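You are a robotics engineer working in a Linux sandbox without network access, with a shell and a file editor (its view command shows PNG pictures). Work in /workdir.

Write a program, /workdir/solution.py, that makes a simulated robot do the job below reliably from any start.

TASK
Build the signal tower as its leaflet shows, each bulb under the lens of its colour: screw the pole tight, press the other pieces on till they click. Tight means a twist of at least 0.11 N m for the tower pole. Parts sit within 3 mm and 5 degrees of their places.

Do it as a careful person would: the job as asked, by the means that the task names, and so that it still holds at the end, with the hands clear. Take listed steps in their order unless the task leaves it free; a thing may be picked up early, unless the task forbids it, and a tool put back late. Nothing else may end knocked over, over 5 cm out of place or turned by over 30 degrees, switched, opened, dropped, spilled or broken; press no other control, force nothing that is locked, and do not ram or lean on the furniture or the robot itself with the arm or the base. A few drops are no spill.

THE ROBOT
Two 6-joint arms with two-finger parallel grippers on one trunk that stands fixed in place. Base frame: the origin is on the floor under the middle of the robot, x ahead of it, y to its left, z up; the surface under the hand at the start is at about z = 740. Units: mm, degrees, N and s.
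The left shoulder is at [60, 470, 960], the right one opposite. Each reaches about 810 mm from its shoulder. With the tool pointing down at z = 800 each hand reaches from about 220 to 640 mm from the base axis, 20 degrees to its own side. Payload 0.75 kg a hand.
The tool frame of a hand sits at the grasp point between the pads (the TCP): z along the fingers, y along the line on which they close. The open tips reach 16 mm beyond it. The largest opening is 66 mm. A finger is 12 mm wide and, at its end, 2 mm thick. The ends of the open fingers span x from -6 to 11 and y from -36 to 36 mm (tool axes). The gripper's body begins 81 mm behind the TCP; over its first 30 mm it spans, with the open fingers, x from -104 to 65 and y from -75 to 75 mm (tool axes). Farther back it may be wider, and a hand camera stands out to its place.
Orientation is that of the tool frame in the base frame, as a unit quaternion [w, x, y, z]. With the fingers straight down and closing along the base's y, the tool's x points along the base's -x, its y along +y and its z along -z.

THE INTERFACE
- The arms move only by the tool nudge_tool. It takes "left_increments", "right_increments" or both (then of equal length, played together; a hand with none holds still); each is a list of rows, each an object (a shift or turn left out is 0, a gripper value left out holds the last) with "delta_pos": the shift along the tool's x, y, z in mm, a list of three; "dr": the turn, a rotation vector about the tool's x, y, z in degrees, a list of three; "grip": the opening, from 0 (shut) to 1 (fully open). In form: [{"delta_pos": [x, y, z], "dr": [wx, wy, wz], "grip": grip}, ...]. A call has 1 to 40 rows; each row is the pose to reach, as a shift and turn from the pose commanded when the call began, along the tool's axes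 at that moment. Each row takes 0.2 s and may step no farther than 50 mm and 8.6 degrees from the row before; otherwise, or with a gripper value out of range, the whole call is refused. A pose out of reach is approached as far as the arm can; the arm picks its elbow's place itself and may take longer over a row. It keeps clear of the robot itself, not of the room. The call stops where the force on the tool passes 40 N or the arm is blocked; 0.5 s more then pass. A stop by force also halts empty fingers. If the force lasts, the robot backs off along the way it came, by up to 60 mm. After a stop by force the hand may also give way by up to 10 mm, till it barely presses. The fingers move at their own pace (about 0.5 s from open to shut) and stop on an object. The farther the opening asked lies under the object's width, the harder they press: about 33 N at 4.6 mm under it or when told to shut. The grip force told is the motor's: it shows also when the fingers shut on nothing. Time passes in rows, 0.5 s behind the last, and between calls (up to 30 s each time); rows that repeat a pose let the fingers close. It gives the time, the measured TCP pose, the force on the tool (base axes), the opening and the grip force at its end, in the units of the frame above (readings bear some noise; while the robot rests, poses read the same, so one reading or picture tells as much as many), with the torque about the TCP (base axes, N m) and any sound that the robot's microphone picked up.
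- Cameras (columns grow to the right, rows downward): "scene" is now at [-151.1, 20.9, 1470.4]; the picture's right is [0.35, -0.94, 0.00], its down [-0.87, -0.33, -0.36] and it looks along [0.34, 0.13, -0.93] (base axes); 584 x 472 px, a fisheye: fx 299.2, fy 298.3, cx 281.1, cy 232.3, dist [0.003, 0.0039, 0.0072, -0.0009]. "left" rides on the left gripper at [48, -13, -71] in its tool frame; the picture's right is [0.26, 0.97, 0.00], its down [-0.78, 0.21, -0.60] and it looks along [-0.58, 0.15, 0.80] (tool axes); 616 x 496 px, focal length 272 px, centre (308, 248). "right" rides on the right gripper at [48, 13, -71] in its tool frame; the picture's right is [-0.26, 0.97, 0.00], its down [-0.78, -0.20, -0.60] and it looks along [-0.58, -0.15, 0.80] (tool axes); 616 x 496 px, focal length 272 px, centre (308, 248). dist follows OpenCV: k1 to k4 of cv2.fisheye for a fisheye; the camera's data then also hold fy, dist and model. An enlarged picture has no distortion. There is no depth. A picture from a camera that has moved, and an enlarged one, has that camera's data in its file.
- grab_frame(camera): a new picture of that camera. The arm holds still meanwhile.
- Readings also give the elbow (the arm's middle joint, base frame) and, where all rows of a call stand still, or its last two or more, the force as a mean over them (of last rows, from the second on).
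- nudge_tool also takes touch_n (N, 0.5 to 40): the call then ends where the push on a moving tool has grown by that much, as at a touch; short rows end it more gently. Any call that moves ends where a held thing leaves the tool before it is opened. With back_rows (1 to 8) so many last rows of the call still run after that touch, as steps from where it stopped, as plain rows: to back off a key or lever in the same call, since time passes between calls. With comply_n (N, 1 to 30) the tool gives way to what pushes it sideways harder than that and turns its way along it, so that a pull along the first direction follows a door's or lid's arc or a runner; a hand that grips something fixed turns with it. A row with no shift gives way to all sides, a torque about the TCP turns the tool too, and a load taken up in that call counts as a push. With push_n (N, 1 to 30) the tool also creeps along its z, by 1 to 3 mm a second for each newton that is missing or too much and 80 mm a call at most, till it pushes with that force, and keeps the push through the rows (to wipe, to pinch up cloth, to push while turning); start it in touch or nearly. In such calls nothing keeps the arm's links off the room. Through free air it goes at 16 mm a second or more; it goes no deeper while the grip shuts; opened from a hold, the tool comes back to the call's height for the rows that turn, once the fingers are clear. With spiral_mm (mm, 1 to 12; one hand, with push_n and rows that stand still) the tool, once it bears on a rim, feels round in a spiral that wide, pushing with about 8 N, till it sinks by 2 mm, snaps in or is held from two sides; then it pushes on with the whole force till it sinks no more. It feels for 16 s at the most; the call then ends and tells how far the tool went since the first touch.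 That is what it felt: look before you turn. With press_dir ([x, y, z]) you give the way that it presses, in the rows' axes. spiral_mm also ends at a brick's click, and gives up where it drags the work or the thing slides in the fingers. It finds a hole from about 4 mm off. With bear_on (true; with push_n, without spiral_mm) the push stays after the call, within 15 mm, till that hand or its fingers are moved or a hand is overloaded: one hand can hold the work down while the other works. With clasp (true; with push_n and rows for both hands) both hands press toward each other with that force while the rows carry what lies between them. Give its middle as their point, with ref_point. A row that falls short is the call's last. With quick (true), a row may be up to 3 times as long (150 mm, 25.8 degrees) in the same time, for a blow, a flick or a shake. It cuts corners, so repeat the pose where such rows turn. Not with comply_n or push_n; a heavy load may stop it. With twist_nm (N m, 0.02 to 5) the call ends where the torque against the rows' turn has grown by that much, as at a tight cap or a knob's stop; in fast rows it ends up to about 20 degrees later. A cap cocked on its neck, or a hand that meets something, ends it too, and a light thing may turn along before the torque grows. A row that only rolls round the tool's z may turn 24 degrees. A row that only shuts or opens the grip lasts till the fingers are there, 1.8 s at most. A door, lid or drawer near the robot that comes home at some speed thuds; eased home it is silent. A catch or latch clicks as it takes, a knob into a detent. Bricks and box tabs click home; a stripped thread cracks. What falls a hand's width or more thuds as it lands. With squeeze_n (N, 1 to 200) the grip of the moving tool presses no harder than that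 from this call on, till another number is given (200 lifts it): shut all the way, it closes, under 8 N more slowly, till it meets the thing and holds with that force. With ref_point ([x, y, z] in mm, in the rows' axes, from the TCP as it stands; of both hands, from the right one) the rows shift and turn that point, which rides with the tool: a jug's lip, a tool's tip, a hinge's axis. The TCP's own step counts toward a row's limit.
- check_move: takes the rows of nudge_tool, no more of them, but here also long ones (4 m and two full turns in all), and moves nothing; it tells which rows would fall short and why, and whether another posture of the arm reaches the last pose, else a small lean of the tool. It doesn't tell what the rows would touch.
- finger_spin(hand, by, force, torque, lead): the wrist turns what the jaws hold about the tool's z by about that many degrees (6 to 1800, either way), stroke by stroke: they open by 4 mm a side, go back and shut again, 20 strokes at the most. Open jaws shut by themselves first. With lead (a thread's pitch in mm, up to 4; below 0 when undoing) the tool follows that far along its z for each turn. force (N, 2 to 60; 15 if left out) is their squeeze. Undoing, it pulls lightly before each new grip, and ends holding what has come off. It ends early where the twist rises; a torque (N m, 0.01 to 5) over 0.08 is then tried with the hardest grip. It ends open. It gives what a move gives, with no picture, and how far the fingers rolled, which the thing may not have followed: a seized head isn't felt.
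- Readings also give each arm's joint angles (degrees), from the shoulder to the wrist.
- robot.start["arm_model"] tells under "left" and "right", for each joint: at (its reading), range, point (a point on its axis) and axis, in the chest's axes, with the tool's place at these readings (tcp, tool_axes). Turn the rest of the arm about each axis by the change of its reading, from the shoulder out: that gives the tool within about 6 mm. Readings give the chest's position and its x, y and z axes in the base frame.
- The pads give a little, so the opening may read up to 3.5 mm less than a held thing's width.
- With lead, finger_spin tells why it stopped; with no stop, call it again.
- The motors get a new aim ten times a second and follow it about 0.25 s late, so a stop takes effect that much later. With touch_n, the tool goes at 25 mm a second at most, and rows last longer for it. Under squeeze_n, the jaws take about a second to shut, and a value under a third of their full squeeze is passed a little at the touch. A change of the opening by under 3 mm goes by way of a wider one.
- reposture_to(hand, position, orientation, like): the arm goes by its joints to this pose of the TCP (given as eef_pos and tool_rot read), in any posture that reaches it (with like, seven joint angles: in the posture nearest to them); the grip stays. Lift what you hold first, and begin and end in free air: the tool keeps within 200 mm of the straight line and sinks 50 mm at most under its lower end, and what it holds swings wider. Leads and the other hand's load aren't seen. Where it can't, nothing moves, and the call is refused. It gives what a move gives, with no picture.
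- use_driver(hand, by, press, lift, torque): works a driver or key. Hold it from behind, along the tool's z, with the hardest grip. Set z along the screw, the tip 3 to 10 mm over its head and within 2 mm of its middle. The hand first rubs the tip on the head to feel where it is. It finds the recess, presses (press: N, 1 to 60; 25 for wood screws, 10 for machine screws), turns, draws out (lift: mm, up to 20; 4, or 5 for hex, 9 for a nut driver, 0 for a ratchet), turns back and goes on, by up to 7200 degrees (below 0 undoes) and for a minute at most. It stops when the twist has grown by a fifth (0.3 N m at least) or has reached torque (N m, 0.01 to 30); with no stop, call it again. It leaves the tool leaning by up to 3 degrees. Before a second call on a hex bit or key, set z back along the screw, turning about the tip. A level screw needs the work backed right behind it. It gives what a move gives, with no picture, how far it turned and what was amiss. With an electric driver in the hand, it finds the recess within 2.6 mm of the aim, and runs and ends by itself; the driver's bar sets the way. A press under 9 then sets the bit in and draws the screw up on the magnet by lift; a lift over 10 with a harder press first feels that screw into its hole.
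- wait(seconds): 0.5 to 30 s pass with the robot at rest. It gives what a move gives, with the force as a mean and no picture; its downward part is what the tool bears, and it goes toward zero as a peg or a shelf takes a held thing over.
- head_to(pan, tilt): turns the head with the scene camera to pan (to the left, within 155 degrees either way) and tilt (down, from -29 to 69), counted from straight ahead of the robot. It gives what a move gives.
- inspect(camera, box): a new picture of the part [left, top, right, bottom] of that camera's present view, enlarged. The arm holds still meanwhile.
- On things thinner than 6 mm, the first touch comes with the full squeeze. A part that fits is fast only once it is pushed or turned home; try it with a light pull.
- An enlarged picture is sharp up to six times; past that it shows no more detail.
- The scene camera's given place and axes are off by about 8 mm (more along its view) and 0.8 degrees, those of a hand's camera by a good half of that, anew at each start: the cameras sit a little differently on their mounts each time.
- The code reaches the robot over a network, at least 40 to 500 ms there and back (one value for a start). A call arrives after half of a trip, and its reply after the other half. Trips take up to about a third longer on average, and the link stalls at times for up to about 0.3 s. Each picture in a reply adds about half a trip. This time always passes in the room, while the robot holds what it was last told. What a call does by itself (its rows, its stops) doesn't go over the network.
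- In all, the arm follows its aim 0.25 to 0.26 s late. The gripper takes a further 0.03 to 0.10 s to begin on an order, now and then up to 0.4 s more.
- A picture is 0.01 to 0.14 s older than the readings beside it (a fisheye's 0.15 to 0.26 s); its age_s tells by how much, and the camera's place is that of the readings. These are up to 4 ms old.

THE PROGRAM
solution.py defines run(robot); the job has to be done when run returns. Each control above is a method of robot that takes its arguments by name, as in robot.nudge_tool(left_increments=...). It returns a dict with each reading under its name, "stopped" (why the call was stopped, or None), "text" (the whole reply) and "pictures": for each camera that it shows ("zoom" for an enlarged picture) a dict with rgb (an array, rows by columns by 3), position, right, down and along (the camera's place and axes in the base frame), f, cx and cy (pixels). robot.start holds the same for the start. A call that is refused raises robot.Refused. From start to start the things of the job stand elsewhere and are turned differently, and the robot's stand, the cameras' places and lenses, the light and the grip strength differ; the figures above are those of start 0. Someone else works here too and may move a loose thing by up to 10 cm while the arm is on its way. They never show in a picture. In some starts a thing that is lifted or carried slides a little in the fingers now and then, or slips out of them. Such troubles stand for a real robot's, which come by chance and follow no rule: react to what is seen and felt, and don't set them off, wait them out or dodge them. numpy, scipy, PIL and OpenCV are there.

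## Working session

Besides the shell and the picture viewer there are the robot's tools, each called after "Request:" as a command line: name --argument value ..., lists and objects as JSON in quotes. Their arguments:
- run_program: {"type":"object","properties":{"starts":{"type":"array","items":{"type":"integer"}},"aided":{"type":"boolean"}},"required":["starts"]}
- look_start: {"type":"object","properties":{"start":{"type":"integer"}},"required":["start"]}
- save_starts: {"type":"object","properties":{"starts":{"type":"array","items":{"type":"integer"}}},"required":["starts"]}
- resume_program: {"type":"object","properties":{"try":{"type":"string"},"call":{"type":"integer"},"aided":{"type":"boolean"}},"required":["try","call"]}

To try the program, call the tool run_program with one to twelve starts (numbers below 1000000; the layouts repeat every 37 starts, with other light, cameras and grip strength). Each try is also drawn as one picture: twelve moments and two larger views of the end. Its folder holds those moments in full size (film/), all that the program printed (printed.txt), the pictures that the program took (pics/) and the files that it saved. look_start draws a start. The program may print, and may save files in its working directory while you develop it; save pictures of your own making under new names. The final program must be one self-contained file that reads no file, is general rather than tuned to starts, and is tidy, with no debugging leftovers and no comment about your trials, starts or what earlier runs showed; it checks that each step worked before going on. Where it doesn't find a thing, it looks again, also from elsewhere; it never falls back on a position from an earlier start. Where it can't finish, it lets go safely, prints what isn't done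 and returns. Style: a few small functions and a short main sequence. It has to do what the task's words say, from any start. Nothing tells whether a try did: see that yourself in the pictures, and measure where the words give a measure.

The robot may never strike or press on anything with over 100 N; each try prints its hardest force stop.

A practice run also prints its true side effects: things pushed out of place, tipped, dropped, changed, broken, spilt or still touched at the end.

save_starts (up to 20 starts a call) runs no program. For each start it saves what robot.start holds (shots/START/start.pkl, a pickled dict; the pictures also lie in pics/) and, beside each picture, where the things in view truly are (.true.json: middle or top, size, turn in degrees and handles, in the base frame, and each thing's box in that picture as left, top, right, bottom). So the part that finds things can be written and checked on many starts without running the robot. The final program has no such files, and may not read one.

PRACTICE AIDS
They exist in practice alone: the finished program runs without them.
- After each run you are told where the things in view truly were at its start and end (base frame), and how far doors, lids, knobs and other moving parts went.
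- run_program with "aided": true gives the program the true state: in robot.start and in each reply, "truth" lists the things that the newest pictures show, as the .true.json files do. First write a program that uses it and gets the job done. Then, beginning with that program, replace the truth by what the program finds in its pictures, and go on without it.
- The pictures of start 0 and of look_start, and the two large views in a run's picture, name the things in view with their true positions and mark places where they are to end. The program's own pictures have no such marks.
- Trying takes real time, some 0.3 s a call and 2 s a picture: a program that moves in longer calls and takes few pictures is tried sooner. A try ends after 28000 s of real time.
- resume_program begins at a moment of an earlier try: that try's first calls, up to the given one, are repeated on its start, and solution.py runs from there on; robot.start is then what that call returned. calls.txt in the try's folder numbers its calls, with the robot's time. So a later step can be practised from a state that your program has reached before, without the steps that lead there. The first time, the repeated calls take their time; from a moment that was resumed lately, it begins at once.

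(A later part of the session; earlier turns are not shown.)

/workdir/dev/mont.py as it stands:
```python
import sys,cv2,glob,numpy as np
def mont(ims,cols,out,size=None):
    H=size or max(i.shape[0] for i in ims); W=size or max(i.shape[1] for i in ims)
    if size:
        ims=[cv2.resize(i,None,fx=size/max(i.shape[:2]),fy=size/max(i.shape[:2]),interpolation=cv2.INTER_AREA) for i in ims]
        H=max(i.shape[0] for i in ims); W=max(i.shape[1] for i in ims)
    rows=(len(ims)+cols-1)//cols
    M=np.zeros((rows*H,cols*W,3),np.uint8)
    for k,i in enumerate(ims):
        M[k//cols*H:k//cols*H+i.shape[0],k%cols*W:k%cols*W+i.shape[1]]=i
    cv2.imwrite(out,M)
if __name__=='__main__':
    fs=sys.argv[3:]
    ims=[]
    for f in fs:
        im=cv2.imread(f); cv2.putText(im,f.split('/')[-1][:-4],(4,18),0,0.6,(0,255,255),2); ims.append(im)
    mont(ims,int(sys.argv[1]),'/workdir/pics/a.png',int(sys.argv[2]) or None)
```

```bash
cd /workdir; cat dev/src/j_site.py dev/src/k_mount.py dev/src/z_main.py; cat dev/tail.py
```

```text
# ---------------------------------------------------------------- bringing the foot to where the arms can build on it

UPRIGHT_REACH = 574  # from a shoulder, for a hand that points straight down


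def in_the_way(bench, site):
    """The loose parts that the foot would run into on its way to the site."""
    foot = bench.place_of(PARTS[0])
    return [part for part in bench.loose if part.name in bench.places and distance(site, foot) > 1
            and way_distance(bench.places[part.name], foot, site) < FOOT.radius + part.shape.radius + 14]


def choose_site(bench):
    """A place that one hand reaches pointing straight down and the other leaning, with few parts in the way."""
    foot, spots = bench.place_of(PARTS[0]), GRID[::2, ::2].reshape(-1, 3) + bench.offset
    spots = np.vstack([foot, spots[bench.room_at(spots) > FOOT.radius + 10]])
    near, far = np.sort([hand.radial(spots) for hand in bench.hands], axis=0)
    places = np.array([bench.places[part.name] for part in bench.loose if part.name in bench.places] + [np.zeros(3)])

    def cost(k):
        crowding = np.clip((125 - distance(places, spots[k])) / 12, 0, 3).sum()
        dragging = (k > 0) * (8 + 0.02 * distance(spots[k], foot))
        return dragging + 5 * len(in_the_way(bench, spots[k])) + crowding + 0.0025 * max(0, far[k] - 560) ** 2

    return spots[min(np.flatnonzero((near < UPRIGHT_REACH - 8) & (far < 760)), key=cost, default=0)]


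def drag_plan(bench):
    foot, posts = bench.place_of(PARTS[0]), bench.posts('foot')
    stations = [foot + share * (bench.site - foot) for share in (0.35, 0.7, 1)]
    return plan_grasp(bench.hands, PARTS[0], foot, posts, lambda hand, lean: 0.05 * lean + max(
        grasp_cost(hand, PARTS[0], spot, tool_axes(hand.heading(spot), lean), posts) for spot in stations))


def drag_foot(bench, plan):
    """The foot is too heavy to lift, so a hand slides it along by its hexagon."""
    hand = plan.hand
    close_on(bench, hand, PARTS[0], plan.axes)
    hand.play([raised(hand.aim, 15)])
    for _ in range(4):
        base = hand.held[0]
        missing = (bench.site - base) * [1, 1, 0]
        if np.linalg.norm(missing) < 6:
            break
        spin = turn((hand.heading(bench.site) - hand.heading(base)) * UP)
        hand.play(straight(hand.aim, (hand.aim[0] + missing, spin @ hand.aim[1]), 8, 2))
    bench.places['foot'] = on_table(hand.held[0])
    hand.let_go()
    hand.rise(60)
    sight_tower(bench, hand, plan.lean, 35)


def foot_is_placed(bench):
    foot = bench.place_of(PARTS[0])
    return distance(foot, bench.site) < 20 and bench.nearest_hand(foot).radial(foot) < UPRIGHT_REACH + 6


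def place_foot(bench):
    bench.site = choose_site(bench)
    if not foot_is_placed(bench):
        for part in in_the_way(bench, bench.site):
            move_aside(bench, part)
        plan = drag_plan(bench)
        if plan.cost > 60:
            raise Trouble('no hand can slide the foot nearer')
        drag_foot(bench, plan)
    if not foot_is_placed(bench):
        raise Trouble('the foot is out of reach')
    bench.site = bench.place_of(PARTS[0])


def clear_site(bench):
    """Moves the parts aside that would be hard to get at once the tower stands tall."""
    for part in bench.loose:
        if part.name in bench.places and distance(bench.places[part.name], bench.site) < 190:
            cost = mounting_plan(bench, part, bench.places[part.name]).cost
            if cost > EASY and relay_plan(bench, part)[0] < cost:
                move_aside(bench, part)


# ---------------------------------------------------------------- putting a part on the tower

POLE_THREAD = 7.0  # how far the pole goes down on its thread


def sight_tower(bench, hand, lean, spread):
    """Finds the tower with the empty hand's camera, from above and a little in front."""
    tower, base = bench.tower, bench.place_of(PARTS[0])
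    if hand.sighting:
        hand.error = hand.sighting[1]
    position = base + (tower.shape.height + 45) * UP - (35 + lean) * unit((base - hand.shoulder) * [1, 1, 0])
    bench.only(hand)
    travel(hand, (position, tool_axes(hand.heading(base), min(lean, 24))), bench.posts(), grip=1)
    base = sight(hand, tower, base, spread)[0]
    hand.sighting, bench.watcher, bench.places['foot'] = (base, hand.error), hand, on_table(base)


def sight_with_tower(hand, part, spread):
    """Fits the part between the fingers and the tower under it in one picture. Gives the tower's base."""
    tower, base = tower_shape(PARTS.index(part)), hand.sighting[0]
    low = tower.height - 70 if tower.height > 140 else 0
    view = sight_held(hand, part, (base + (low - spread / 2) * UP, (28 if low else FOOT.radius) + spread, tower.height - low))
    fit = locate(view, tower, base, UP, spread, 1.0)
    if fit.score < GOOD_FIT:
        raise Trouble(f'the tower is not seen under the {part.name}')
    base = hand.level_by(fit)
    hand.sighting = base, hand.error
    return base


def line_up(hand, axes, snaps):
    """Steers the load to the tower's axis, just over where the two meet. Tells whether it is there, or on already."""
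    part = hand.load
    for spread, gap in [(14, 12), (5, 3)] + [(3, 3)] * 4:
        entry = sight_with_tower(hand, part, spread) + (part.seat + part.entry + gap) * UP
        miss = entry - hand.held[0]
        caught = hand.snaps > snaps or (miss[2] > gap + 1.5 and np.linalg.norm(miss[:2]) < 3)
        if caught or (np.linalg.norm(miss * [1, 1, 0.3]) < 0.9 and angle_between(hand.held[1], UP) < 1.3):
            return True
        hand.settle(carrying(hand, entry, axes), 0.8 if gap < 5 else 2)
    return distance(entry[:2], hand.held[0][:2]) < 2.5


def press_home(hand, snaps):
    """Presses the load down, harder by steps, and tells whether it went home. Pole and collar only slip on."""
    part, seat = hand.load, hand.sighting[0][2] + hand.load.seat + POLE_THREAD * (hand.load.shape is POLE)
    seated, slips_on = raised(hand.aim, seat - hand.held[0][2]), part.shape in (POLE, COLLAR)
    for force in (0, 3, 7, 12, 18, 24)[:3 if slips_on else 5 if part.shape is BULB else 6]:
        stopped = hand.snaps == snaps and hand.press(seated, force, may_stop=True)
        gap = hand.held[0][2] - seat
        if hand.snaps > snaps or (slips_on and gap < 2.5):
            return True
        if stopped or (force >= 12 and gap > min(part.entry - 2.5, 6)):
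            break
    hand.press(seated, 0, may_stop=True)
    return hand.snaps > snaps


def seat_load(hand, axes):
    """Lines the load up and presses it home; where it doesn't go, it is lifted and lined up anew."""
    snaps = hand.snaps
    for _ in range(4):
        if line_up(hand, axes, snaps) and press_home(hand, snaps):
            return hand.let_go()
        hand.rise(25)
    raise Trouble(f'the {hand.load.name} does not go on')


def press_fast(hand, most):
    """Grips the part between the open fingers lightly and presses it down ever harder, till it clicks or slides."""
    snaps = hand.snaps
    hand.grip(0, squeeze_n=10)
    rest = hand.read
    for force in range(3, most + 1, 3):
        if hand.snaps == snaps and rest[0][2] - hand.read[0][2] < 4:
            hand.press(rest, force, may_stop=True)
    hand.let_go()


def put_on(bench, hand, lean):
    """Carries the load over the tower and seats it. A pop after its click may be its own, so it is pressed again."""
    part, (base, hand.error), heard = hand.load, hand.sighting, len(hand.sounds)
    axes = tool_axes(hand.heading(base), lean)
    travel(hand, carrying(hand, base + (part.seat + safe_gap(part)) * UP, axes), bench.posts(part.name))
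    seat_load(hand, axes)
    for _ in range(3):
        if hand.sounds[heard:][-1:] == ['pop']:
            heard = len(hand.sounds)
            press_fast(hand, 15)


def mount(bench, part):
    bench.site = bench.place_of(PARTS[0])
    plan = mounting_plan(bench, part, bench.place_of(part))
    if plan.cost > EASY and relay_plan(bench, part)[0] < plan.cost - 4:
        move_aside(bench, part)
        plan = mounting_plan(bench, part, bench.place_of(part))
    if plan.cost > 60:
        raise Trouble(f'no hand can bring the {part.name} to the tower')
    if bench.watcher is not plan.hand:
        sight_tower(bench, plan.hand, plan.lean, 30)
    pick(bench, plan.hand, part, plan.axes)
    put_on(bench, plan.hand, plan.lean)
    bench.built += 1
    plan.hand.rise(60)


# ---------------------------------------------------------------- screwing the pole tight and centring the collar

STROKE = -150, 120  # the wrist's roll from and to
TIGHT = 0.14  # N m: the 0.11 asked for and some to spare


def seat_miss(hand, part, height=0.0):
    """How far the part is seen off its place on the tower, by the hand that is open round or over it."""
    hand.note_held(hand.sighting[0] + (part.seat + height) * UP, UP)
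    base = sight_with_tower(hand, part, 8)
    return hand.held[0] - base - part.seat * UP


def reach_round(hand, part, gaps, height=0.0):
    """Lowers the open fingers by steps round a part of the tower, and gives how far it is seen off its place."""
    for gap in gaps:
        base = hand.sighting[0]
        pose = grasp_pose(part, base + (part.seat + height) * UP, tool_axes(hand.heading(base), 0))
        hand.settle(raised(pose, gap), np.interp(gap, (0, 10, 35), (0.8, 1.5, 2)))
        miss = seat_miss(hand, part, height)
        height = miss[2]
    return miss


def roll_of(hand):
    return joints_for(hand.shoulder, *hand.aim)[5]


def roll_lag(hand):
    return roll_of(hand) - joints_for(hand.shoulder, *hand.read)[5]


def firm_up(hand, level):
    """Turns on slowly, pressing the foot ever harder on the table. The soft roll joint's lag tells the twist."""
    lags = []
    for force in (8, 13, 18):
        hand.press(rolled(level, roll_of(hand)), force)
        hand.roll(10, 3)
        lags.append(roll_lag(hand))
    hand.press(rolled(level, roll_of(hand)), 0)
    hand.grip(1)
    hand.roll(8, 3)
    idle = roll_lag(hand)
    hand.aim = rolled(hand.aim, FRICTION[5] - idle)  # a stop leaves the command a little off the pose that is read
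    return STIFFNESS[5] * np.radians(max(lags) - idle)


def screw_tight(bench):
    """Turns the pole down stroke by stroke, till it stands on the hexagon and takes a firm twist."""
    pole, hand = PARTS[2], bench.nearest_hand(bench.place_of(PARTS[0]))
    sight_tower(bench, hand, 0, 20)
    height = reach_round(hand, pole, (35, 10, 0), POLE_THREAD / 2)[2]
    rest = rolled(hand.aim, -roll_of(hand))
    for stroke in range(12):
        level = raised(rest, -min(stroke, height))
        hand.roll(STROKE[0] - roll_of(hand), 23)
        hand.grip(0, squeeze_n=FIRM)
        hand.press(rolled(level, STROKE[0]), 10)
        if hand.roll(STROKE[1] - STROKE[0], 15, twist_nm=0.14, may_stop=True) or stroke > height:
            twist = firm_up(hand, level)
            hand.roll(-roll_of(hand), 23)
            if twist > TIGHT and seat_miss(hand, pole)[2] < 1.5:
                return hand.rise(60)
        else:
            hand.press(rolled(level, roll_of(hand)), 0)
            hand.grip(0.65)
    raise Trouble('the pole does not come tight')


def centre_collar(bench):
    """The collar has play, and screwing shakes it. It is lifted and set down anew till it is seen centred."""
    collar, hand = PARTS[1], bench.nearest_hand(bench.place_of(PARTS[0]))
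    sight_tower(bench, hand, 0, 20)
    miss = reach_round(hand, collar, (65, 35))
    for limit in np.linspace(1.3, 2.2, 6):
        if np.linalg.norm(miss) < limit:
            return hand.rise(100)
        reach_round(hand, collar, (10, 0))
        hand.grip(0, squeeze_n=FIRM)
        hand.load = collar
        try:
            hand.rise(20)
            seat_load(hand, tool_axes(hand.heading(hand.sighting[0]), 0))
        finally:
            hand.let_go()
        miss = seat_miss(hand, collar)
    raise Trouble('the collar is not centred')


# ---------------------------------------------------------------- pressing a joint home again

SIDE_LEAN, SIDE_START = 78, 85


def side_pose(part, base, axes):
    return base + (part.seat + min(18, part.shape.height / 2)) * UP - axes @ PAD, axes


def side_plan(bench, part):
    """The hand and the axes that best reach a part of the finished tower from the side."""
    base, posts = bench.place_of(PARTS[0]), bench.posts('foot')

    def cost(plan):
        pose = side_pose(part, base, plan[1])
        path = [pose] + [raised(drawn_back(pose, SIDE_START), height) for height in (0, 100)]
        bend, wrist = joints_for(plan[0].shoulder, *pose)[4], drawn_back(path[1], WRIST_TO_TCP)[0]
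        return sum(strain(plan[0], step) for step in path) + max(0, 30 - clearance(plan[0], path, posts)) \
            + 0.05 * abs(bend - 70) + 0.02 * max(0, 230 - wrist[0]) \
            + 4 * sum(np.allclose(plan[1], other, atol=0.3) for other in plan[0].misses)

    return min(((hand, tool_axes(hand.heading(base) + offset, SIDE_LEAN))
                for hand in bench.hands for offset in range(-120, 121, 10)), key=cost)


def press_from_side(bench, part):
    """Grips a part of the tower lightly from the side and presses it down."""
    (hand, axes), base = side_plan(bench, part), bench.place_of(PARTS[0])
    bench.only(hand)
    hand.misses.append(axes)
    travel(hand, drawn_back(side_pose(part, base, axes), SIDE_START), bench.posts(), grip=1)
    for spread, gap, tolerance in ((40, 55, 3), (10, 35, 2), (6, 18, 2), (5, 0, 1.5), (4, 0, 1)):
        base = sight(hand, bench.tower, base, spread)[0]
        hand.settle(drawn_back(side_pose(part, base, axes), gap), tolerance, run_in=False)
    press_fast(hand, 15)
    hand.glide(drawn_back(hand.read, SIDE_START))
    hand.misses.clear()


# ---------------------------------------------------------------- the job

def take_stock(bench):
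    """Finds everything, and learns from a hand's look at the foot how far the head camera is off."""
    bench.survey()
    foot = bench.place_of(PARTS[0])
    sight_tower(bench, bench.nearest_hand(foot), 24, 45)
    bench.shift_by(np.clip(bench.places['foot'] - foot, -20, 20))


def empty_hands(bench):
    """Stands what a hand carries on the table, lets go of anything else and draws back."""
    for hand in bench.hands:
        if hand.load and hand.width > 5:
            hand.rise(50)
            with suppress(Trouble, bench.robot.Refused):
                put_back(bench, hand)
        hand.let_go()
        hand.glide(drawn_back(hand.read, 50))


def recover(bench):
    """Looks at everything anew, and stands up what has fallen."""
    bench.watcher = None
    bench.survey()
    for part in bench.loose:
        if part.name in bench.suspects & bench.places.keys():
            stand_up(bench, part)


def attempt(bench, step, *arguments):
    """Does a step. After a trouble it empties the hands, recovers and tries again."""
    for tries in range(6):
        try:
            if tries:
                recover(bench)
            return step(bench, *arguments)
        except (Trouble, bench.robot.Refused) as trouble:
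            print(f'Trouble: {trouble}.')
            empty_hands(bench)
    raise Trouble(f'{step.__name__} failed')


def make_fast(bench):
    """Pressing on top can pop a joint below, mostly the housing's. Those are pressed home again."""
    housing, upper = PARTS[3], [part for part in PARTS[4:] if part.shape is not BULB]
    for part in [housing, housing, *upper, housing]:
        if bench.open_joints > 0:
            attempt(bench, press_from_side, part)
    if bench.open_joints > 0:
        raise Trouble('a joint of the tower is not fast')


def run(robot):
    bench = Bench(robot)
    try:
        for step in (take_stock, place_foot, clear_site):
            attempt(bench, step)
        for part in PARTS[1:]:
            attempt(bench, mount, part)
            for step in (screw_tight, centre_collar) if part.shape is POLE else ():
                attempt(bench, step)
        make_fast(bench)
        print('The signal tower is built.')
    except Trouble as trouble:
        print(f'Not done: {trouble}. Not mounted: {", ".join(part.name for part in bench.loose) or "nothing"}.')
    with suppress(Trouble):
        bench.park()


# ======== dev harness
import time as _time, traceback as _tb, pickle as _pk
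cv2.setNumThreads(1)
np.set_printoptions(suppress=True, precision=1, linewidth=250)
_F = open('log.txt', 'w', buffering=1); _S = dict(n=0, t=0, truth={}, k=0, hand=None, bench=None)
_TN = {'foot': 'tower foot', 'collar': 'foot collar', 'pole': 'tower pole', 'housing': 'terminal housing', 'buzzer': 'tower buzzer', 'cover': 'top cover'}
def _log(*a): print('#%d t%.0f c%.0f' % (_S['n'], _S['t'], _time.process_time()), *a, file=_F)
_print = print
def print(*a, **k):
    if 'file' not in k: _log('PRINT', *a)
    _print(*a, **k)
def _tr(name):
    t = _S['truth'].get(_TN.get(name, name))
    return '' if not t else '%s(%d %d %d t%d)' % (name, *t['centre'][:2], t['foot_top_z'][0], t['tilt'])
class _Proxy:
    def __init__(s, r): s._r, s.start, s.Refused = r, r.start, r.Refused
    def __getattr__(s, name):
        def call(**kw):
            if _S['t'] > _S.get('limit', 1700): raise RuntimeError('dev time limit')
            try: r = getattr(s._r, name)(**kw)
            except s.Refused as e: _log('REFUSED', name, e); raise
            _S['n'] += 1; _S['t'] = r.get('t', _S['t'])
            if r.get('pictures'): _S['truth'] = {t['name']: t for t in r.get('truth') or []}
            extra = [l[:200] for l in r['text'].split('\n') if l and not l.startswith(('t:', 'left_', 'right_', 'chest', 'head pan', 'left joints', 'right joints', 'stops so far'))]
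            if (name == 'nudge_tool' and (extra or r['stopped'])) or 'heard' in r['text']: _log('   !!', name if name != 'nudge_tool' else '', (r['stopped'] or '')[:70], [e for e in extra if not e.startswith('stopped')])
            if name == 'nudge_tool': _S['reply'] = r
            if name == 'inspect' and kw['camera'] != 'scene':
                h = _S['hand']; e0, a0 = camera_of(h.lens); p0 = np.array(s.start[h.side + '_eef_pos']); R0 = Rotation.from_quat(np.roll(s.start[h.side + '_tool_rot'], -1)).as_matrix()
                e, a = camera_of(r['pictures']['zoom']); d = e - h.read[0] - h.read[1] @ R0.T @ (e0 - p0); w = turn_vector(a @ (h.read[1] @ R0.T @ a0).T)
                if np.linalg.norm(d) > 0.5 or np.linalg.norm(w) > 0.3: _log('   DRIFT', d, w)
            return r
        return call
_locate = locate
def locate(view, shape, base, axis, spread, tilt=3.0):
    fit = _locate(view, shape, base, axis, spread, tilt)
    if _S.get('quiet'): return fit
    name = [p.name.split()[-1] for p in PARTS if p.shape is shape][:1] or ['tower']
    _S['k'] += 1; who = _S.get('part')
    _log('   fit', name[0], 'sc %.2f' % fit.score, 'moved', fit.base + pivot_height(shape) * fit.axis - base - pivot_height(shape) * axis, 'tilt %.1f' % angle_between(fit.axis, axis), 'base', fit.base, _tr('foot' if name[0] in ('tower', 'foot') else who if who and who.endswith(name[0]) else name[0]))
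    im = getattr(view, '_im', None)
    if im is None: im = view._im = (255 * (view.rgb[..., ::-1] / 255.) ** 0.65).astype(np.uint8)
    P = shape.outline(fit.base, fit.axis, view.eye, 1.5)[0]; P = P[view.uncovered(P)]
    for u, v in view.pixels(P):
        if abs(u) < 3000 and abs(v) < 3000: cv2.circle(im, (int(u * 16), int(v * 16)), 12, (0, 255, 255) if name[0] in ('tower', 'foot') else (255, 0, 255), -1, cv2.LINE_AA, 4)
    cv2.putText(im, '#%d %.2f' % (_S['n'], fit.score), (4, 40 if name[0] in ('tower', 'foot') else 20), 0, 0.6, (0, 0, 255), 2)
    cv2.imwrite('fit%04d.jpg' % _S['n'], im, [cv2.IMWRITE_JPEG_QUALITY, 85])
    _VIEWS.append(dict(n=_S['n'], eye=view.eye, axes=view.axes, name=name[0], base=base, axis=axis, spread=spread, tilt=tilt, fit=tuple(fit), built=_S['bench'].built, pose=_S['hand'].pose, width=_S['hand'].width, part=who))
    return fit
_VIEWS = []
_fit_at_rest = fit_at_rest
def fit_at_rest(view, shape, place):
    _S['quiet'] = True
    try: fit, axis = _fit_at_rest(view, shape, place)
    finally: _S['quiet'] = False
    im = (255 * (view.rgb[..., ::-1] / 255.) ** 0.7).astype(np.uint8)
    for u, v in view.pixels(shape.outline(fit.base, fit.axis, view.eye, 2)[0]): cv2.circle(im, (int(u), int(v)), 1, (255, 0, 255), -1)
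    cv2.imwrite('rest%04d.jpg' % _S['n'], im)
    _log('REST sc %.2f' % fit.score, 'axis', axis, 'mid', fit.base + shape.height / 2 * fit.axis, _tr(_S['part']))
    return fit, axis
_find_parts = find_parts
def find_parts(view, maps, parts, suspects):
    _S['quiet'] = True
    try: found = _find_parts(view, maps, parts, suspects)
    finally: _S['quiet'] = False
    im = (255 * (view.rgb[..., ::-1] / 255.) ** 0.7).astype(np.uint8)
    for p in parts:
        if p.name in found:
            for u, v in view.pixels(p.shape.outline(p.shape.resting(*found[p.name]), found[p.name][1], view.eye, 2)[0]): cv2.circle(im, (int(u), int(v)), 1, (255, 0, 255), -1)
    cv2.imwrite('find%04d.jpg' % _S['n'], im)
    _log('found', ' '.join('%s(%d %d%s)' % (k, *v[0][:2], '' if v[1][2] > 0.999 else ' t%d h%d' % (angle_between(v[1], UP), np.degrees(np.arctan2(v[1][1], v[1][0])))) for k, v in found.items()), 'missing', [p.name for p in parts if p.name not in found], 'suspects', [(n, _tr(n)) for n in suspects if n in [p.name for p in parts]])
    return found
def _short(a):
    if isinstance(a, Part): return a.name
    if isinstance(a, Hand): return a.side
    if isinstance(a, Plan): return '%s lean %s cost %.1f' % (a.hand and a.hand.side, a.lean, a.cost)
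    if isinstance(a, np.ndarray): return str(a) if a.ndim == 1 else 'R'
    if isinstance(a, float): return '%.3f' % a
    if isinstance(a, (int, float, bool, str)) or a is None: return str(a)
    return ''
def _wrap(name, after=False):
    f = globals()[name]
    def g(*a, **k):
        for x in a:
            if isinstance(x, Part) and name in ('pick', 'mount', 'press_from_side', 'stand_up', 'seat_miss'): _S['part'] = x.name
        if not after: _log(name.upper(), *map(_short, a))
        r = f(*a, **k)
        if after: _log(name.upper(), *map(_short, a), '->', _short(r), _tr(_S.get('part', '')), _tr('foot'))
        return r
    globals()[name] = g
for _n in 'mount move_aside drag_foot pick set_down sight_tower put_on screw_tight empty_hands put_back press_from_side make_fast centre_collar press_fast stand_up recover'.split(): _wrap(_n)
for _n in 'seat_miss press_home choose_site firm_up'.split(): _wrap(_n, True)
_turning_plan = turning_plan
def turning_plan(bench, part):
    hand, axes, (spot, end, axis) = r = _turning_plan(bench, part)
    _log('TURNING', part.name, hand.side, 'from', bench.places[part.name], bench.axes[part.name], 'z', axes[:, 2], 'to', spot, 'z', end[:, 2], 'axis', axis)
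    return r
def _wrapm(name, text):
    f = getattr(Hand, name)
    def g(s, *a, **k):
        _S['hand'] = s; n = _S['n']; r = f(s, *a, **k)
        if text: _log('  ', name, s.side[0], text(s, a, _S['n'] - n))
        return r
    setattr(Hand, name, g)
_force = lambda s: 'F %s T %s' % (np.array(_S['reply'][s.side + '_wrist_force']), _S['reply'][s.side + '_torque'])
_wrapm('look', None)
_wrapm('settle', lambda s, a, n: 'n%d miss %s lag %s' % (n, a[0][0] - s.read[0], s.aim[0] - s.read[0]))
_wrapm('press', lambda s, a, n: '%sN read %s held %s %s' % (a[1], s.read[0], s.held[0] if s.grasped else '', _force(s)))
_wrapm('grip', lambda s, a, n: '%s w %.1f gf %s read %s' % (a[0], s.width, _S['reply'][s.side + '_grip_force'], s.read[0]))
_wrapm('roll', lambda s, a, n: '%.0f -> %.0f lag %.1f read %s %s' % (a[0], roll_of(s), roll_of(s) - joints_for(s.shoulder, *s.read)[5], s.read[0], _force(s)))
_wrapm('glide', lambda s, a, n: 'miss %s turn %s' % (a[0][0] - s.read[0], turn_vector(a[0][1] @ s.read[1].T)))
_wrapm('level_by', lambda s, a, n: 'E %s' % turn_vector(s.error))
_MOVES = []
_send = Hand.send
def _sendlog(s, poses, *a, **k):
    import sys as _sys
    before = s.aim, s.read; t0 = _S['t']
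    try: return _send(s, poses, *a, **k)
    finally:
        f = _sys._getframe(1); chain = []
        while f and len(chain) < 7: chain.append(f.f_code.co_name); f = f.f_back
        _MOVES.append(dict(n=_S['n'], t0=t0, t=_S['t'], side=s.side, before=before, poses=poses, aim=s.aim, read=s.read, load=s.load and s.load.name, chain=chain, F=_S.get('reply', {}).get(s.side + '_wrist_force')))
Hand.send = _sendlog
_binit = Bench.__init__
def _bi(s, robot): _S['bench'] = s; _binit(s, robot)
Bench.__init__ = _bi
_run = run
def run(robot):
    try: _run(_Proxy(robot))
    except Exception: _log(_tb.format_exc()); _print('CRASH', _tb.format_exc().splitlines()[-1])
    finally: _pk.dump(_VIEWS, open('views.pkl', 'wb')); _pk.dump(_MOVES, open('moves.pkl', 'wb')); _log('END')
```

```bash
cd /workdir; cat /tmp/ed.py; cat dev/load.py; grep -n -E "found|PRINT|REST|RECOVER|MOUNT cover|STAND" runs/032_start43/log.txt | cut -c1-260 | tail -50; ls runs/032_start43 | head -30
```

```text
def sub(path, old, new):
    path='/workdir/dev/'+path
    s=open(path).read()
    assert s.count(old)==1, (path, old, s.count(old))
    open(path,'w').write(s.replace(old,new))
def between(path, start, end, new):
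    path='/workdir/dev/'+path
    s=open(path).read()
    a=s.index(start); b=s.index(end,a) if end else len(s)
    open(path,'w').write(s[:a]+new+s[b:])
import pickle,sys,glob,os,time
for f in sorted(glob.glob('/workdir/dev/src/*.py')): exec(compile(open(f).read(),f,'exec'))
sys.path.insert(0,'/workdir/dev'); from mont import mont
np.set_printoptions(suppress=True,precision=1,linewidth=220)
TN={'foot':'tower foot','collar':'foot collar','pole':'tower pole','housing':'terminal housing','buzzer':'tower buzzer','cover':'top cover'}
def truth_of(n):
    T=pickle.load(open(f'/workdir/shots/{n%37}/T.pkl','rb'))
    return {p.name:on_table(T[TN.get(p.name,p.name)]['centre']) for p in PARTS if TN.get(p.name,p.name) in T}
def draw(view, items, scale=1, gamma=0.7):
    im = (255 * (view.rgb[..., ::-1] / 255.) ** gamma).astype(np.uint8)
    im = cv2.resize(im, None, fx=scale, fy=scale, interpolation=cv2.INTER_CUBIC)
    for P, col in items:
        for u, v in (view.pixels(P) + 0.5) * scale - 0.5:
            if abs(u) < 5000 and abs(v) < 5000: cv2.circle(im, (int(u * 16), int(v * 16)), 10, col, -1, cv2.LINE_AA, 4)
    return im
def picture_of(d,n):
    import json
    from PIL import Image
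    calls=[int(l.split()[0]) for l in open(d+'/calls.txt') if 'inspect' in l]
    f=sorted(glob.glob(d+'/pics/*_zoom.json'),key=lambda s:int(os.path.basename(s).split('_')[0]))[calls.index(n)][:-5]
    j=json.load(open(f+'.json')); j['rgb']=np.array(Image.open(f+'.png').convert('RGB')); return j
1:#6 t10 c8 found foot(449 -83) collar(546 235) cover(463 34) red bulb(363 103) amber lens(424 -272) amber bulb(537 146) red lens(518 -208) buzzer(565 37) pole(322 -347) housing(291 53) green lens(359 180) green bulb(316 -56) missing [] suspects []
643:#423 t887 c144 PRINT Trouble: the cover is not where it was.
647:#427 t894 c144 RECOVER 
648:#433 t904 c158 found foot(388 -16) cover(358 -15) missing [] suspects [('cover', 'cover(507 -20 740 t0)')]
649:#433 t904 c158 STAND_UP  cover
651:#435 t922 c161 found foot(361 -6) missing [] suspects []
652:#435 t922 c167 REST sc 0.49 axis [ 0.7 -0.7  0. ] mid [389.5  -9.5 788.2] cover(507 -20 740 t0)
661:#437 t938 c169 PRINT Trouble: the cover is not where it was.
665:#441 t945 c169 RECOVER 
666:#447 t956 c183 found foot(388 -16) cover(358 -19) missing [] suspects [('cover', 'cover(507 -20 740 t0)')]
667:#447 t956 c183 STAND_UP  cover
669:#449 t975 c187 found foot(360 -4) missing [] suspects []
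670:#449 t975 c192 REST sc 0.47 axis [0. 0. 1.] mid [345.5 -24.  793.5] cover(507 -20 740 t0)
673:#449 t975 c289 PRINT Trouble: no hand can bring the cover to the tower.
677:#453 t1012 c289 RECOVER 
678:#459 t1018 c293 found foot(388 -16) cover(358 -17) missing [] suspects []
680:#459 t1018 c406 PRINT Trouble: no hand can bring the cover to the tower.
684:#463 t1056 c406 RECOVER 
685:#469 t1061 c411 found foot(388 -16) cover(358 -15) missing [] suspects []
687:#469 t1061 c524 PRINT Trouble: no hand can bring the cover to the tower.
691:#473 t1098 c524 RECOVER 
692:#479 t1103 c529 found foot(388 -16) missing ['cover'] suspects []
694:#481 t1113 c533 found foot(353 -19) cover(495 -28) missing [] suspects []
775:#531 t1216 c552 PRINT The signal tower is built.
calls.txt
film
film.png
find0006.jpg
find0433.jpg
find0435.jpg
find0447.jpg
find0449.jpg
find0459.jpg
find0469.jpg
find0479.jpg
find0481.jpg
fit0008.jpg
fit0010.jpg
fit0013.jpg
fit0015.jpg
fit0017.jpg
fit0026.jpg
fit0029.jpg
fit0031.jpg
fit0034.jpg
fit0037.jpg
fit0039.jpg
fit0043.jpg
fit0045.jpg
fit0048.jpg
fit0051.jpg
fit0055.jpg
fit0062.jpg
fit0064.jpg
```

```bash
cd /workdir; grep -n -A45 "PUT_ON left\|PUT_ON right" runs/032_start52/log.txt | sed -n '1,1p' >/dev/null; awk '/MOUNT green bulb/{f=1} f{print} /EMPTY_HANDS/{if(f) exit}' runs/032_start52/log.txt | cut -c1-220 | tail -50
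```

```text
(no output)
```

```bash
cd /workdir; python dev/mont.py 2 900 runs/032_start43/find0433.jpg runs/032_start43/find0481.jpg runs/032_start43/rest0435.jpg runs/032_start43/rest0449.jpg; grep -n "MOUNT\|PRESS_HOME\|PRINT\|heard" runs/032_start52/log.txt | cut -c1-200 | head -50
```

```text
30:#28 t67 c17 MOUNT  collar
77:#57 t133 c25 PRESS_HOME left 0 -> True collar(370 -16 767 t1) foot(369 -15 740 t0)
80:#60 t138 c25 MOUNT  pole
124:#85 t187 c33 PRESS_HOME left 0 -> True pole(370 -16 777 t2) foot(369 -15 740 t0)
247:#169 t390 c50 PRESS_HOME right 0 -> True collar(367 -18 767 t0) foot(368 -18 740 t0)
255:#174 t399 c51 MOUNT  housing
303:#203 t464 c60    !!   ['heard: snap']
305:#203 t464 c60 PRESS_HOME left 0 -> True housing(368 -18 832 t0) foot(368 -18 740 t0)
308:#206 t470 c60 MOUNT  green bulb
350:#233 t528 c69    !!   ['heard: pop']
353:#234 t531 c69 PRESS_HOME right 0 -> False green bulb(368 -18 868 t0) foot(368 -18 740 t0)
358:#236 t532 c70 PRINT Trouble: the tower is not seen under the green bulb.
381:#261 t622 c120 MOUNT  green bulb
388:#263 t636 c128 PRINT Trouble: the foot is not where it was.
398:#278 t685 c142 MOUNT  green bulb
405:#280 t690 c147 PRINT Trouble: the foot is not where it was.
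415:#295 t736 c160 MOUNT  green bulb
422:#297 t742 c166 PRINT Trouble: the foot is not where it was.
432:#312 t789 c180 MOUNT  green bulb
439:#314 t795 c187 PRINT Trouble: the foot is not where it was.
449:#329 t842 c200 MOUNT  green bulb
456:#331 t848 c207 PRINT Trouble: the foot is not where it was.
460:#335 t862 c207 PRINT Not done: g failed. Not mounted: green bulb, green lens, amber bulb, amber lens, red bulb, red lens, buzzer, cover.
```

View /workdir/pics/a.png

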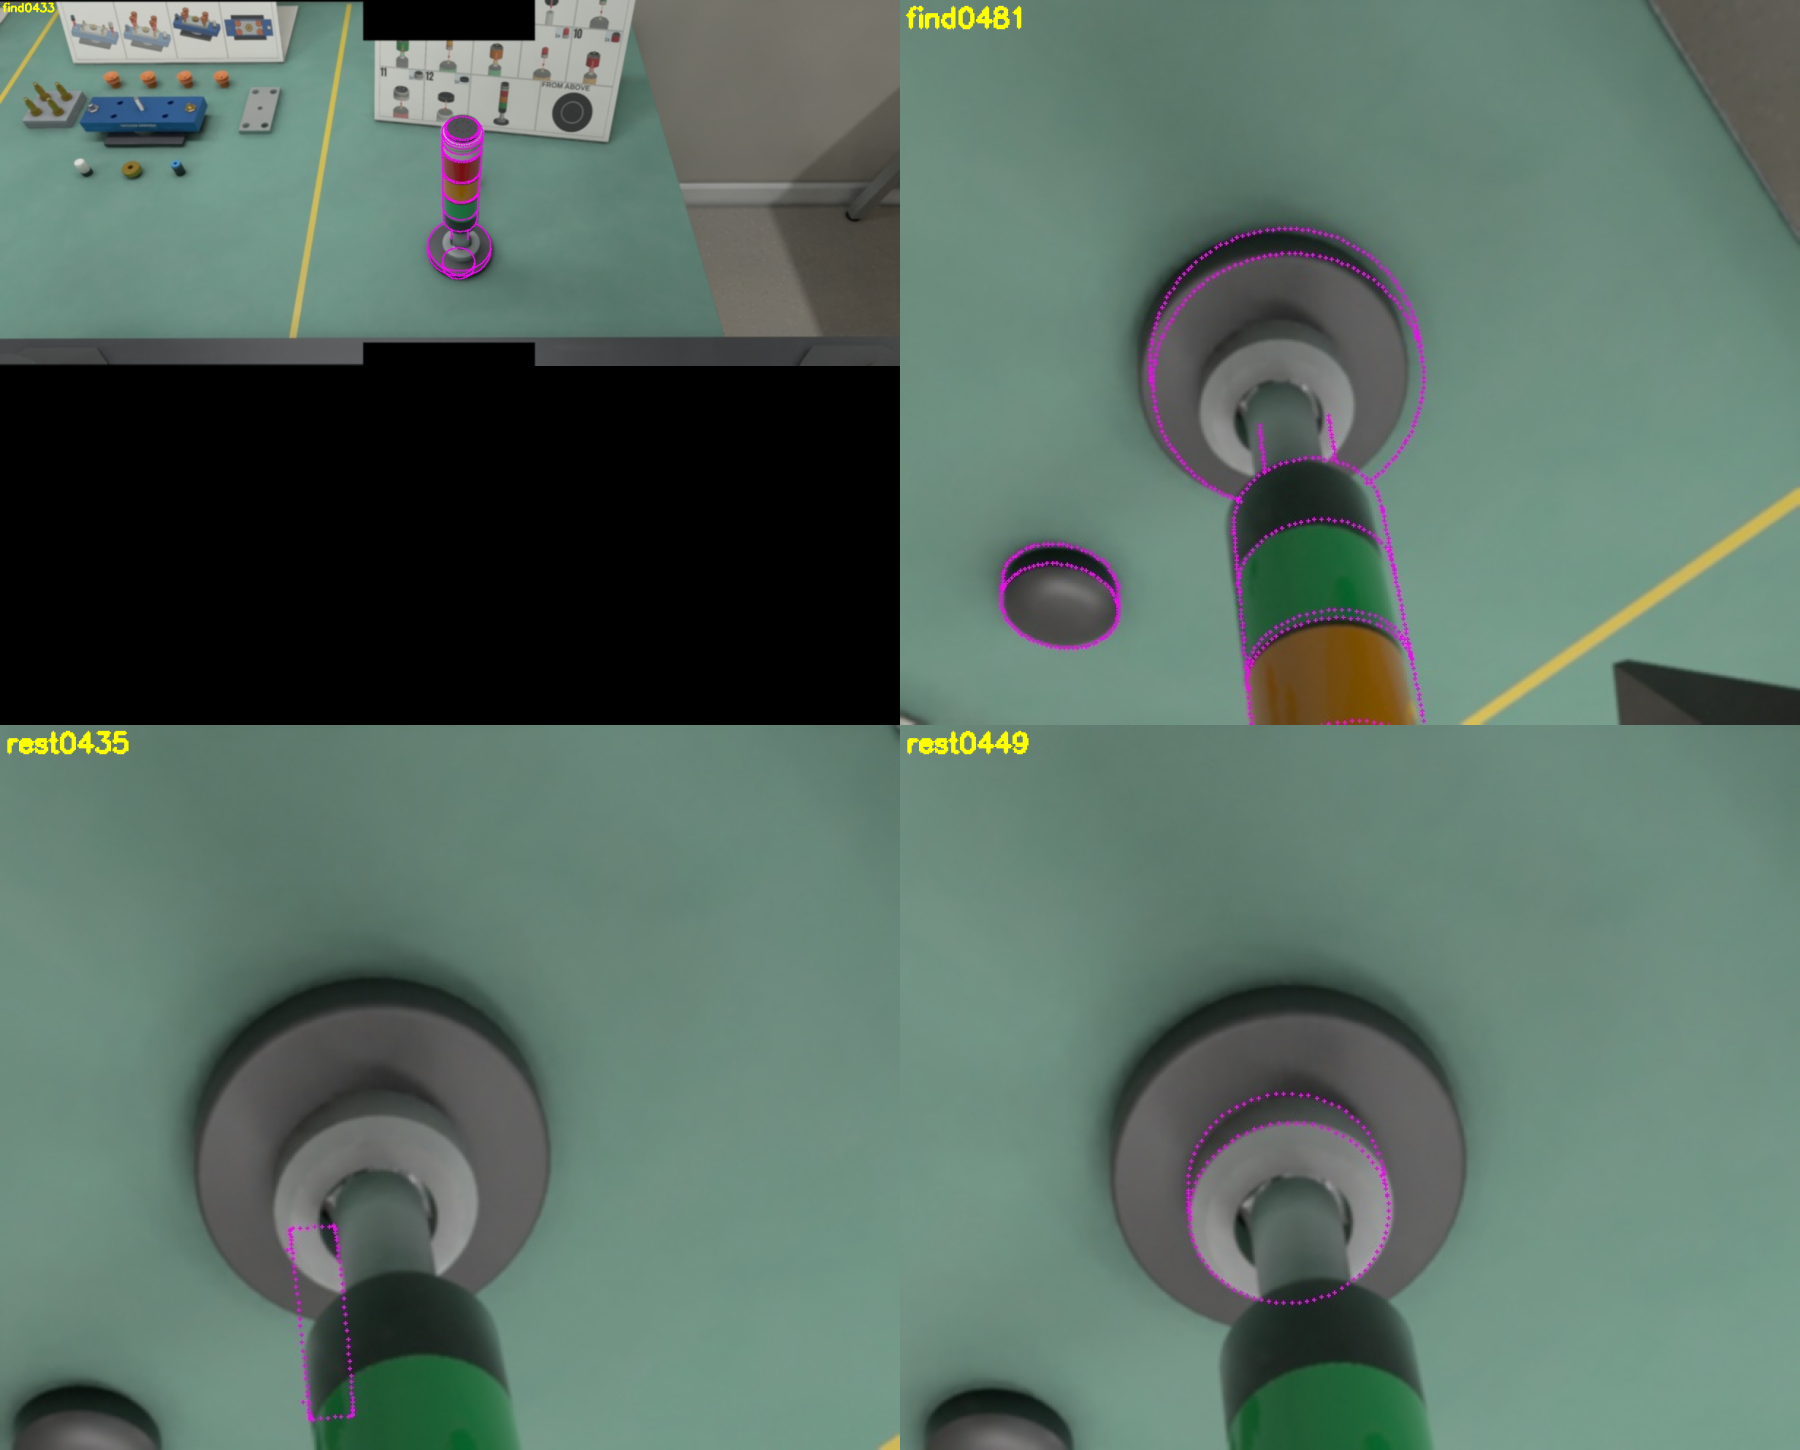

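```bash
cd /workdir; sed -n '330,360p' runs/032_start52/log.txt | cut -c1-230; grep -h -B1 "PRESS_HOME.*False" runs/0{29,30,31,32}_start*/log.txt | cut -c1-200 | head -60
```

```text
#222 t505 c65    fit bulb sc 0.65 moved [-2.5 -0.   2.4] tilt 0.6 base [ 345.5 -152.6  780.9] green bulb(347 -153 780 t1)
#222 t505 c65 PUT_ON  right 16
#224 t509 c66    DRIFT [-0.1 -0.3 -1.9] [-0.1 -0.1 -0.1]
#224 t509 c66    fit bulb sc 0.61 moved [ 0.2 -0.3 -2.1] tilt 0.3 base [369.8 -18.9 897.9] green bulb(370 -18 897 t0)
#224 t509 c67    fit tower sc 0.58 moved [ 0.1 -0.3  0.2] tilt 0.1 base [367.5 -19.1 740.4] foot(368 -18 740 t0)
#224 t509 c67    level_by r E [ 1.   0.7 -0. ]
#225 t514 c67    settle r n1 miss [ 0.5 -1.2 -1.3] lag [ -1.7  -0.8 -12.2]
#226 t514 c67    DRIFT [ 0.3 -0.2 -0.3] [-0.  -0.   0.2]
#226 t514 c67    fit bulb sc 0.62 moved [ 0.4  0.1 -0.4] tilt 0.9 base [367.5 -17.6 878.2] green bulb(368 -17 877 t1)
#226 t514 c68    fit tower sc 0.63 moved [-0.6  0.2  0.1] tilt 0.1 base [367.1 -18.5 740.4] foot(368 -18 740 t0)
#226 t514 c68    level_by r E [ 1.   0.7 -0. ]
#227 t518 c68    settle r n1 miss [ 0.6  0.1 -0.6] lag [ -1.4  -0.7 -12.5]
#228 t518 c68    DRIFT [ 0.6 -0.3  0.1] [0.  0.1 0. ]
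#228 t518 c68    fit bulb sc 0.63 moved [ 0.6 -0.1 -0.3] tilt 0.4 base [367.1 -18.8 868.7] green bulb(368 -18 868 t0)
#228 t518 c68    fit tower sc 0.64 moved [ 0.1 -0.1  0.3] tilt 0.1 base [367.2 -18.6 740.7] foot(368 -18 740 t0)
#228 t518 c68    level_by r E [ 1.   0.6 -0. ]
#229 t521 c69    press r 0N read [368.2 -15.8 880.4] held [366.8 -17.7 858.1] F [2.6 2.4 6.2] T [-0.28, 0.16, -0.03]
#230 t522 c69    press r 3N read [368.5 -16.2 879.3] held [367.1 -18.1 857. ] F [-1.8 -3.2  7.4] T [0.25, -0.28, 0.05]
#231 t524 c69    press r 7N read [368.5 -16.2 879.3] held [367.1 -18.1 857. ] F [ 6.2  8.3 16.9] T [-0.23, 0.01, 0.02]
#232 t526 c69    press r 12N read [368.2 -16.5 879.4] held [366.8 -18.4 857.1] F [-1.6 -1.7 15.5] T [0.27, -0.26, 0.03]
#233 t528 c69    !!   ['heard: pop']
#233 t528 c69    press r 18N read [367.6 -17.4 878.6] held [366.1 -19.4 856.3] F [ 6.2  8.1 25.4] T [-0.01, 0.04, -0.02]
#234 t531 c69    press r 0N read [368.  -16.7 878.9] held [366.5 -18.7 856.6] F [1.2 1.9 8.7] T [-0.34, 0.29, 0.01]
#234 t531 c69 PRESS_HOME right 0 -> False green bulb(368 -18 868 t0) foot(368 -18 740 t0)
#235 t532 c69    glide r miss [1.  2.  0.7] turn [-0.  -0.   0.4]
#236 t532 c69    DRIFT [ 0.6 -0.1  0.4] [-0. -0.  0.]
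#236 t532 c69    fit bulb sc 0.55 moved [ 0.1 -0.7  0.8] tilt 0.0 base [365.6 -21.4 881.7] green bulb(366 -20 881 t1)
#236 t532 c70    fit tower sc 0.31 moved [0.  0.5 0.4] tilt 0.5 base [367.3 -18.9 741.1] foot(368 -18 740 t0)
#236 t532 c70 PRINT Trouble: the tower is not seen under the green bulb.
#236 t532 c70 EMPTY_HANDS 
#238 t538 c70    glide l miss [ 1.3 -1.7  0.5] turn [1.3 0.2 0.1]
#212 t490 c61    press l 0N read [406.6  49.2 783.6] held [406.6  49.2 765.3] F [ 0.  -0.3 -1.9] T [0.09, -0.02, 0.01]
#212 t490 c61 PRESS_HOME left 0 -> False collar(404 48 774 t0) foot(403 47 740 t0)
--
#300 t568 c117    press r 0N read [326.6 -42.4 844.7] held [325.3 -44.5 815.3] F [ 0.8  1.6 10.1] T [-0.17, 0.17, -0.05]
#300 t568 c117 PRESS_HOME right 0 -> False housing(328 -47 827 t1) foot(327 -48 740 t0)
--
#189 t323 c49    press l 0N read [417.4  25.5 787.2] held [415.   28.5 767.9] F [ 2.9 -3.7 -2.2] T [0.25, 0.14, -0.03]
#189 t323 c49 PRESS_HOME left 0 -> False collar(417 33 775 t0) foot(417 32 740 t0)
--
#210 t398 c55    press r 0N read [391.1 -10.  784.5] held [388.2 -13.7 766.3] F [-5.2 -7.6 -1.2] T [-0.09, 0.23, 0.0]
#210 t398 c55 PRESS_HOME right 0 -> False collar(388 -19 774 t0) foot(389 -19 740 t0)
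--
#174 t342 c95    press l 0N read [330.6 -53.6 817.3] held [331.7 -55.8 774.9] F [ 0.7 -1.8  7.2] T [-0.02, -0.08, 0.01]
#174 t342 c95 PRESS_HOME left 0 -> False pole(332 -54 777 t2) foot(329 -51 740 t0)
--
#270 t526 c110    press r 0N read [326.6 -47.  790.1] held [326.5 -46.7 770.7] F [1.6 1.4 0.5] T [-0.13, 0.17, -0.03]
#270 t526 c110 PRESS_HOME right 0 -> False collar(326 -55 774 t1) foot(326 -55 740 t0)
--
#196 t399 c51    press l 0N read [321.5  44.7 786. ] held [320.9  45.6 766.8] F [-2.6  2.7  0.3] T [-0.09, 0.0, 0.01]
#196 t399 c51 PRESS_HOME left 0 -> False collar(323 59 775 t0) foot(323 58 740 t0)
--
#234 t531 c69    press r 0N read [368.  -16.7 878.9] held [366.5 -18.7 856.6] F [1.2 1.9 8.7] T [-0.34, 0.29, 0.01]
#234 t531 c69 PRESS_HOME right 0 -> False green bulb(368 -18 868 t0) foot(368 -18 740 t0)
```

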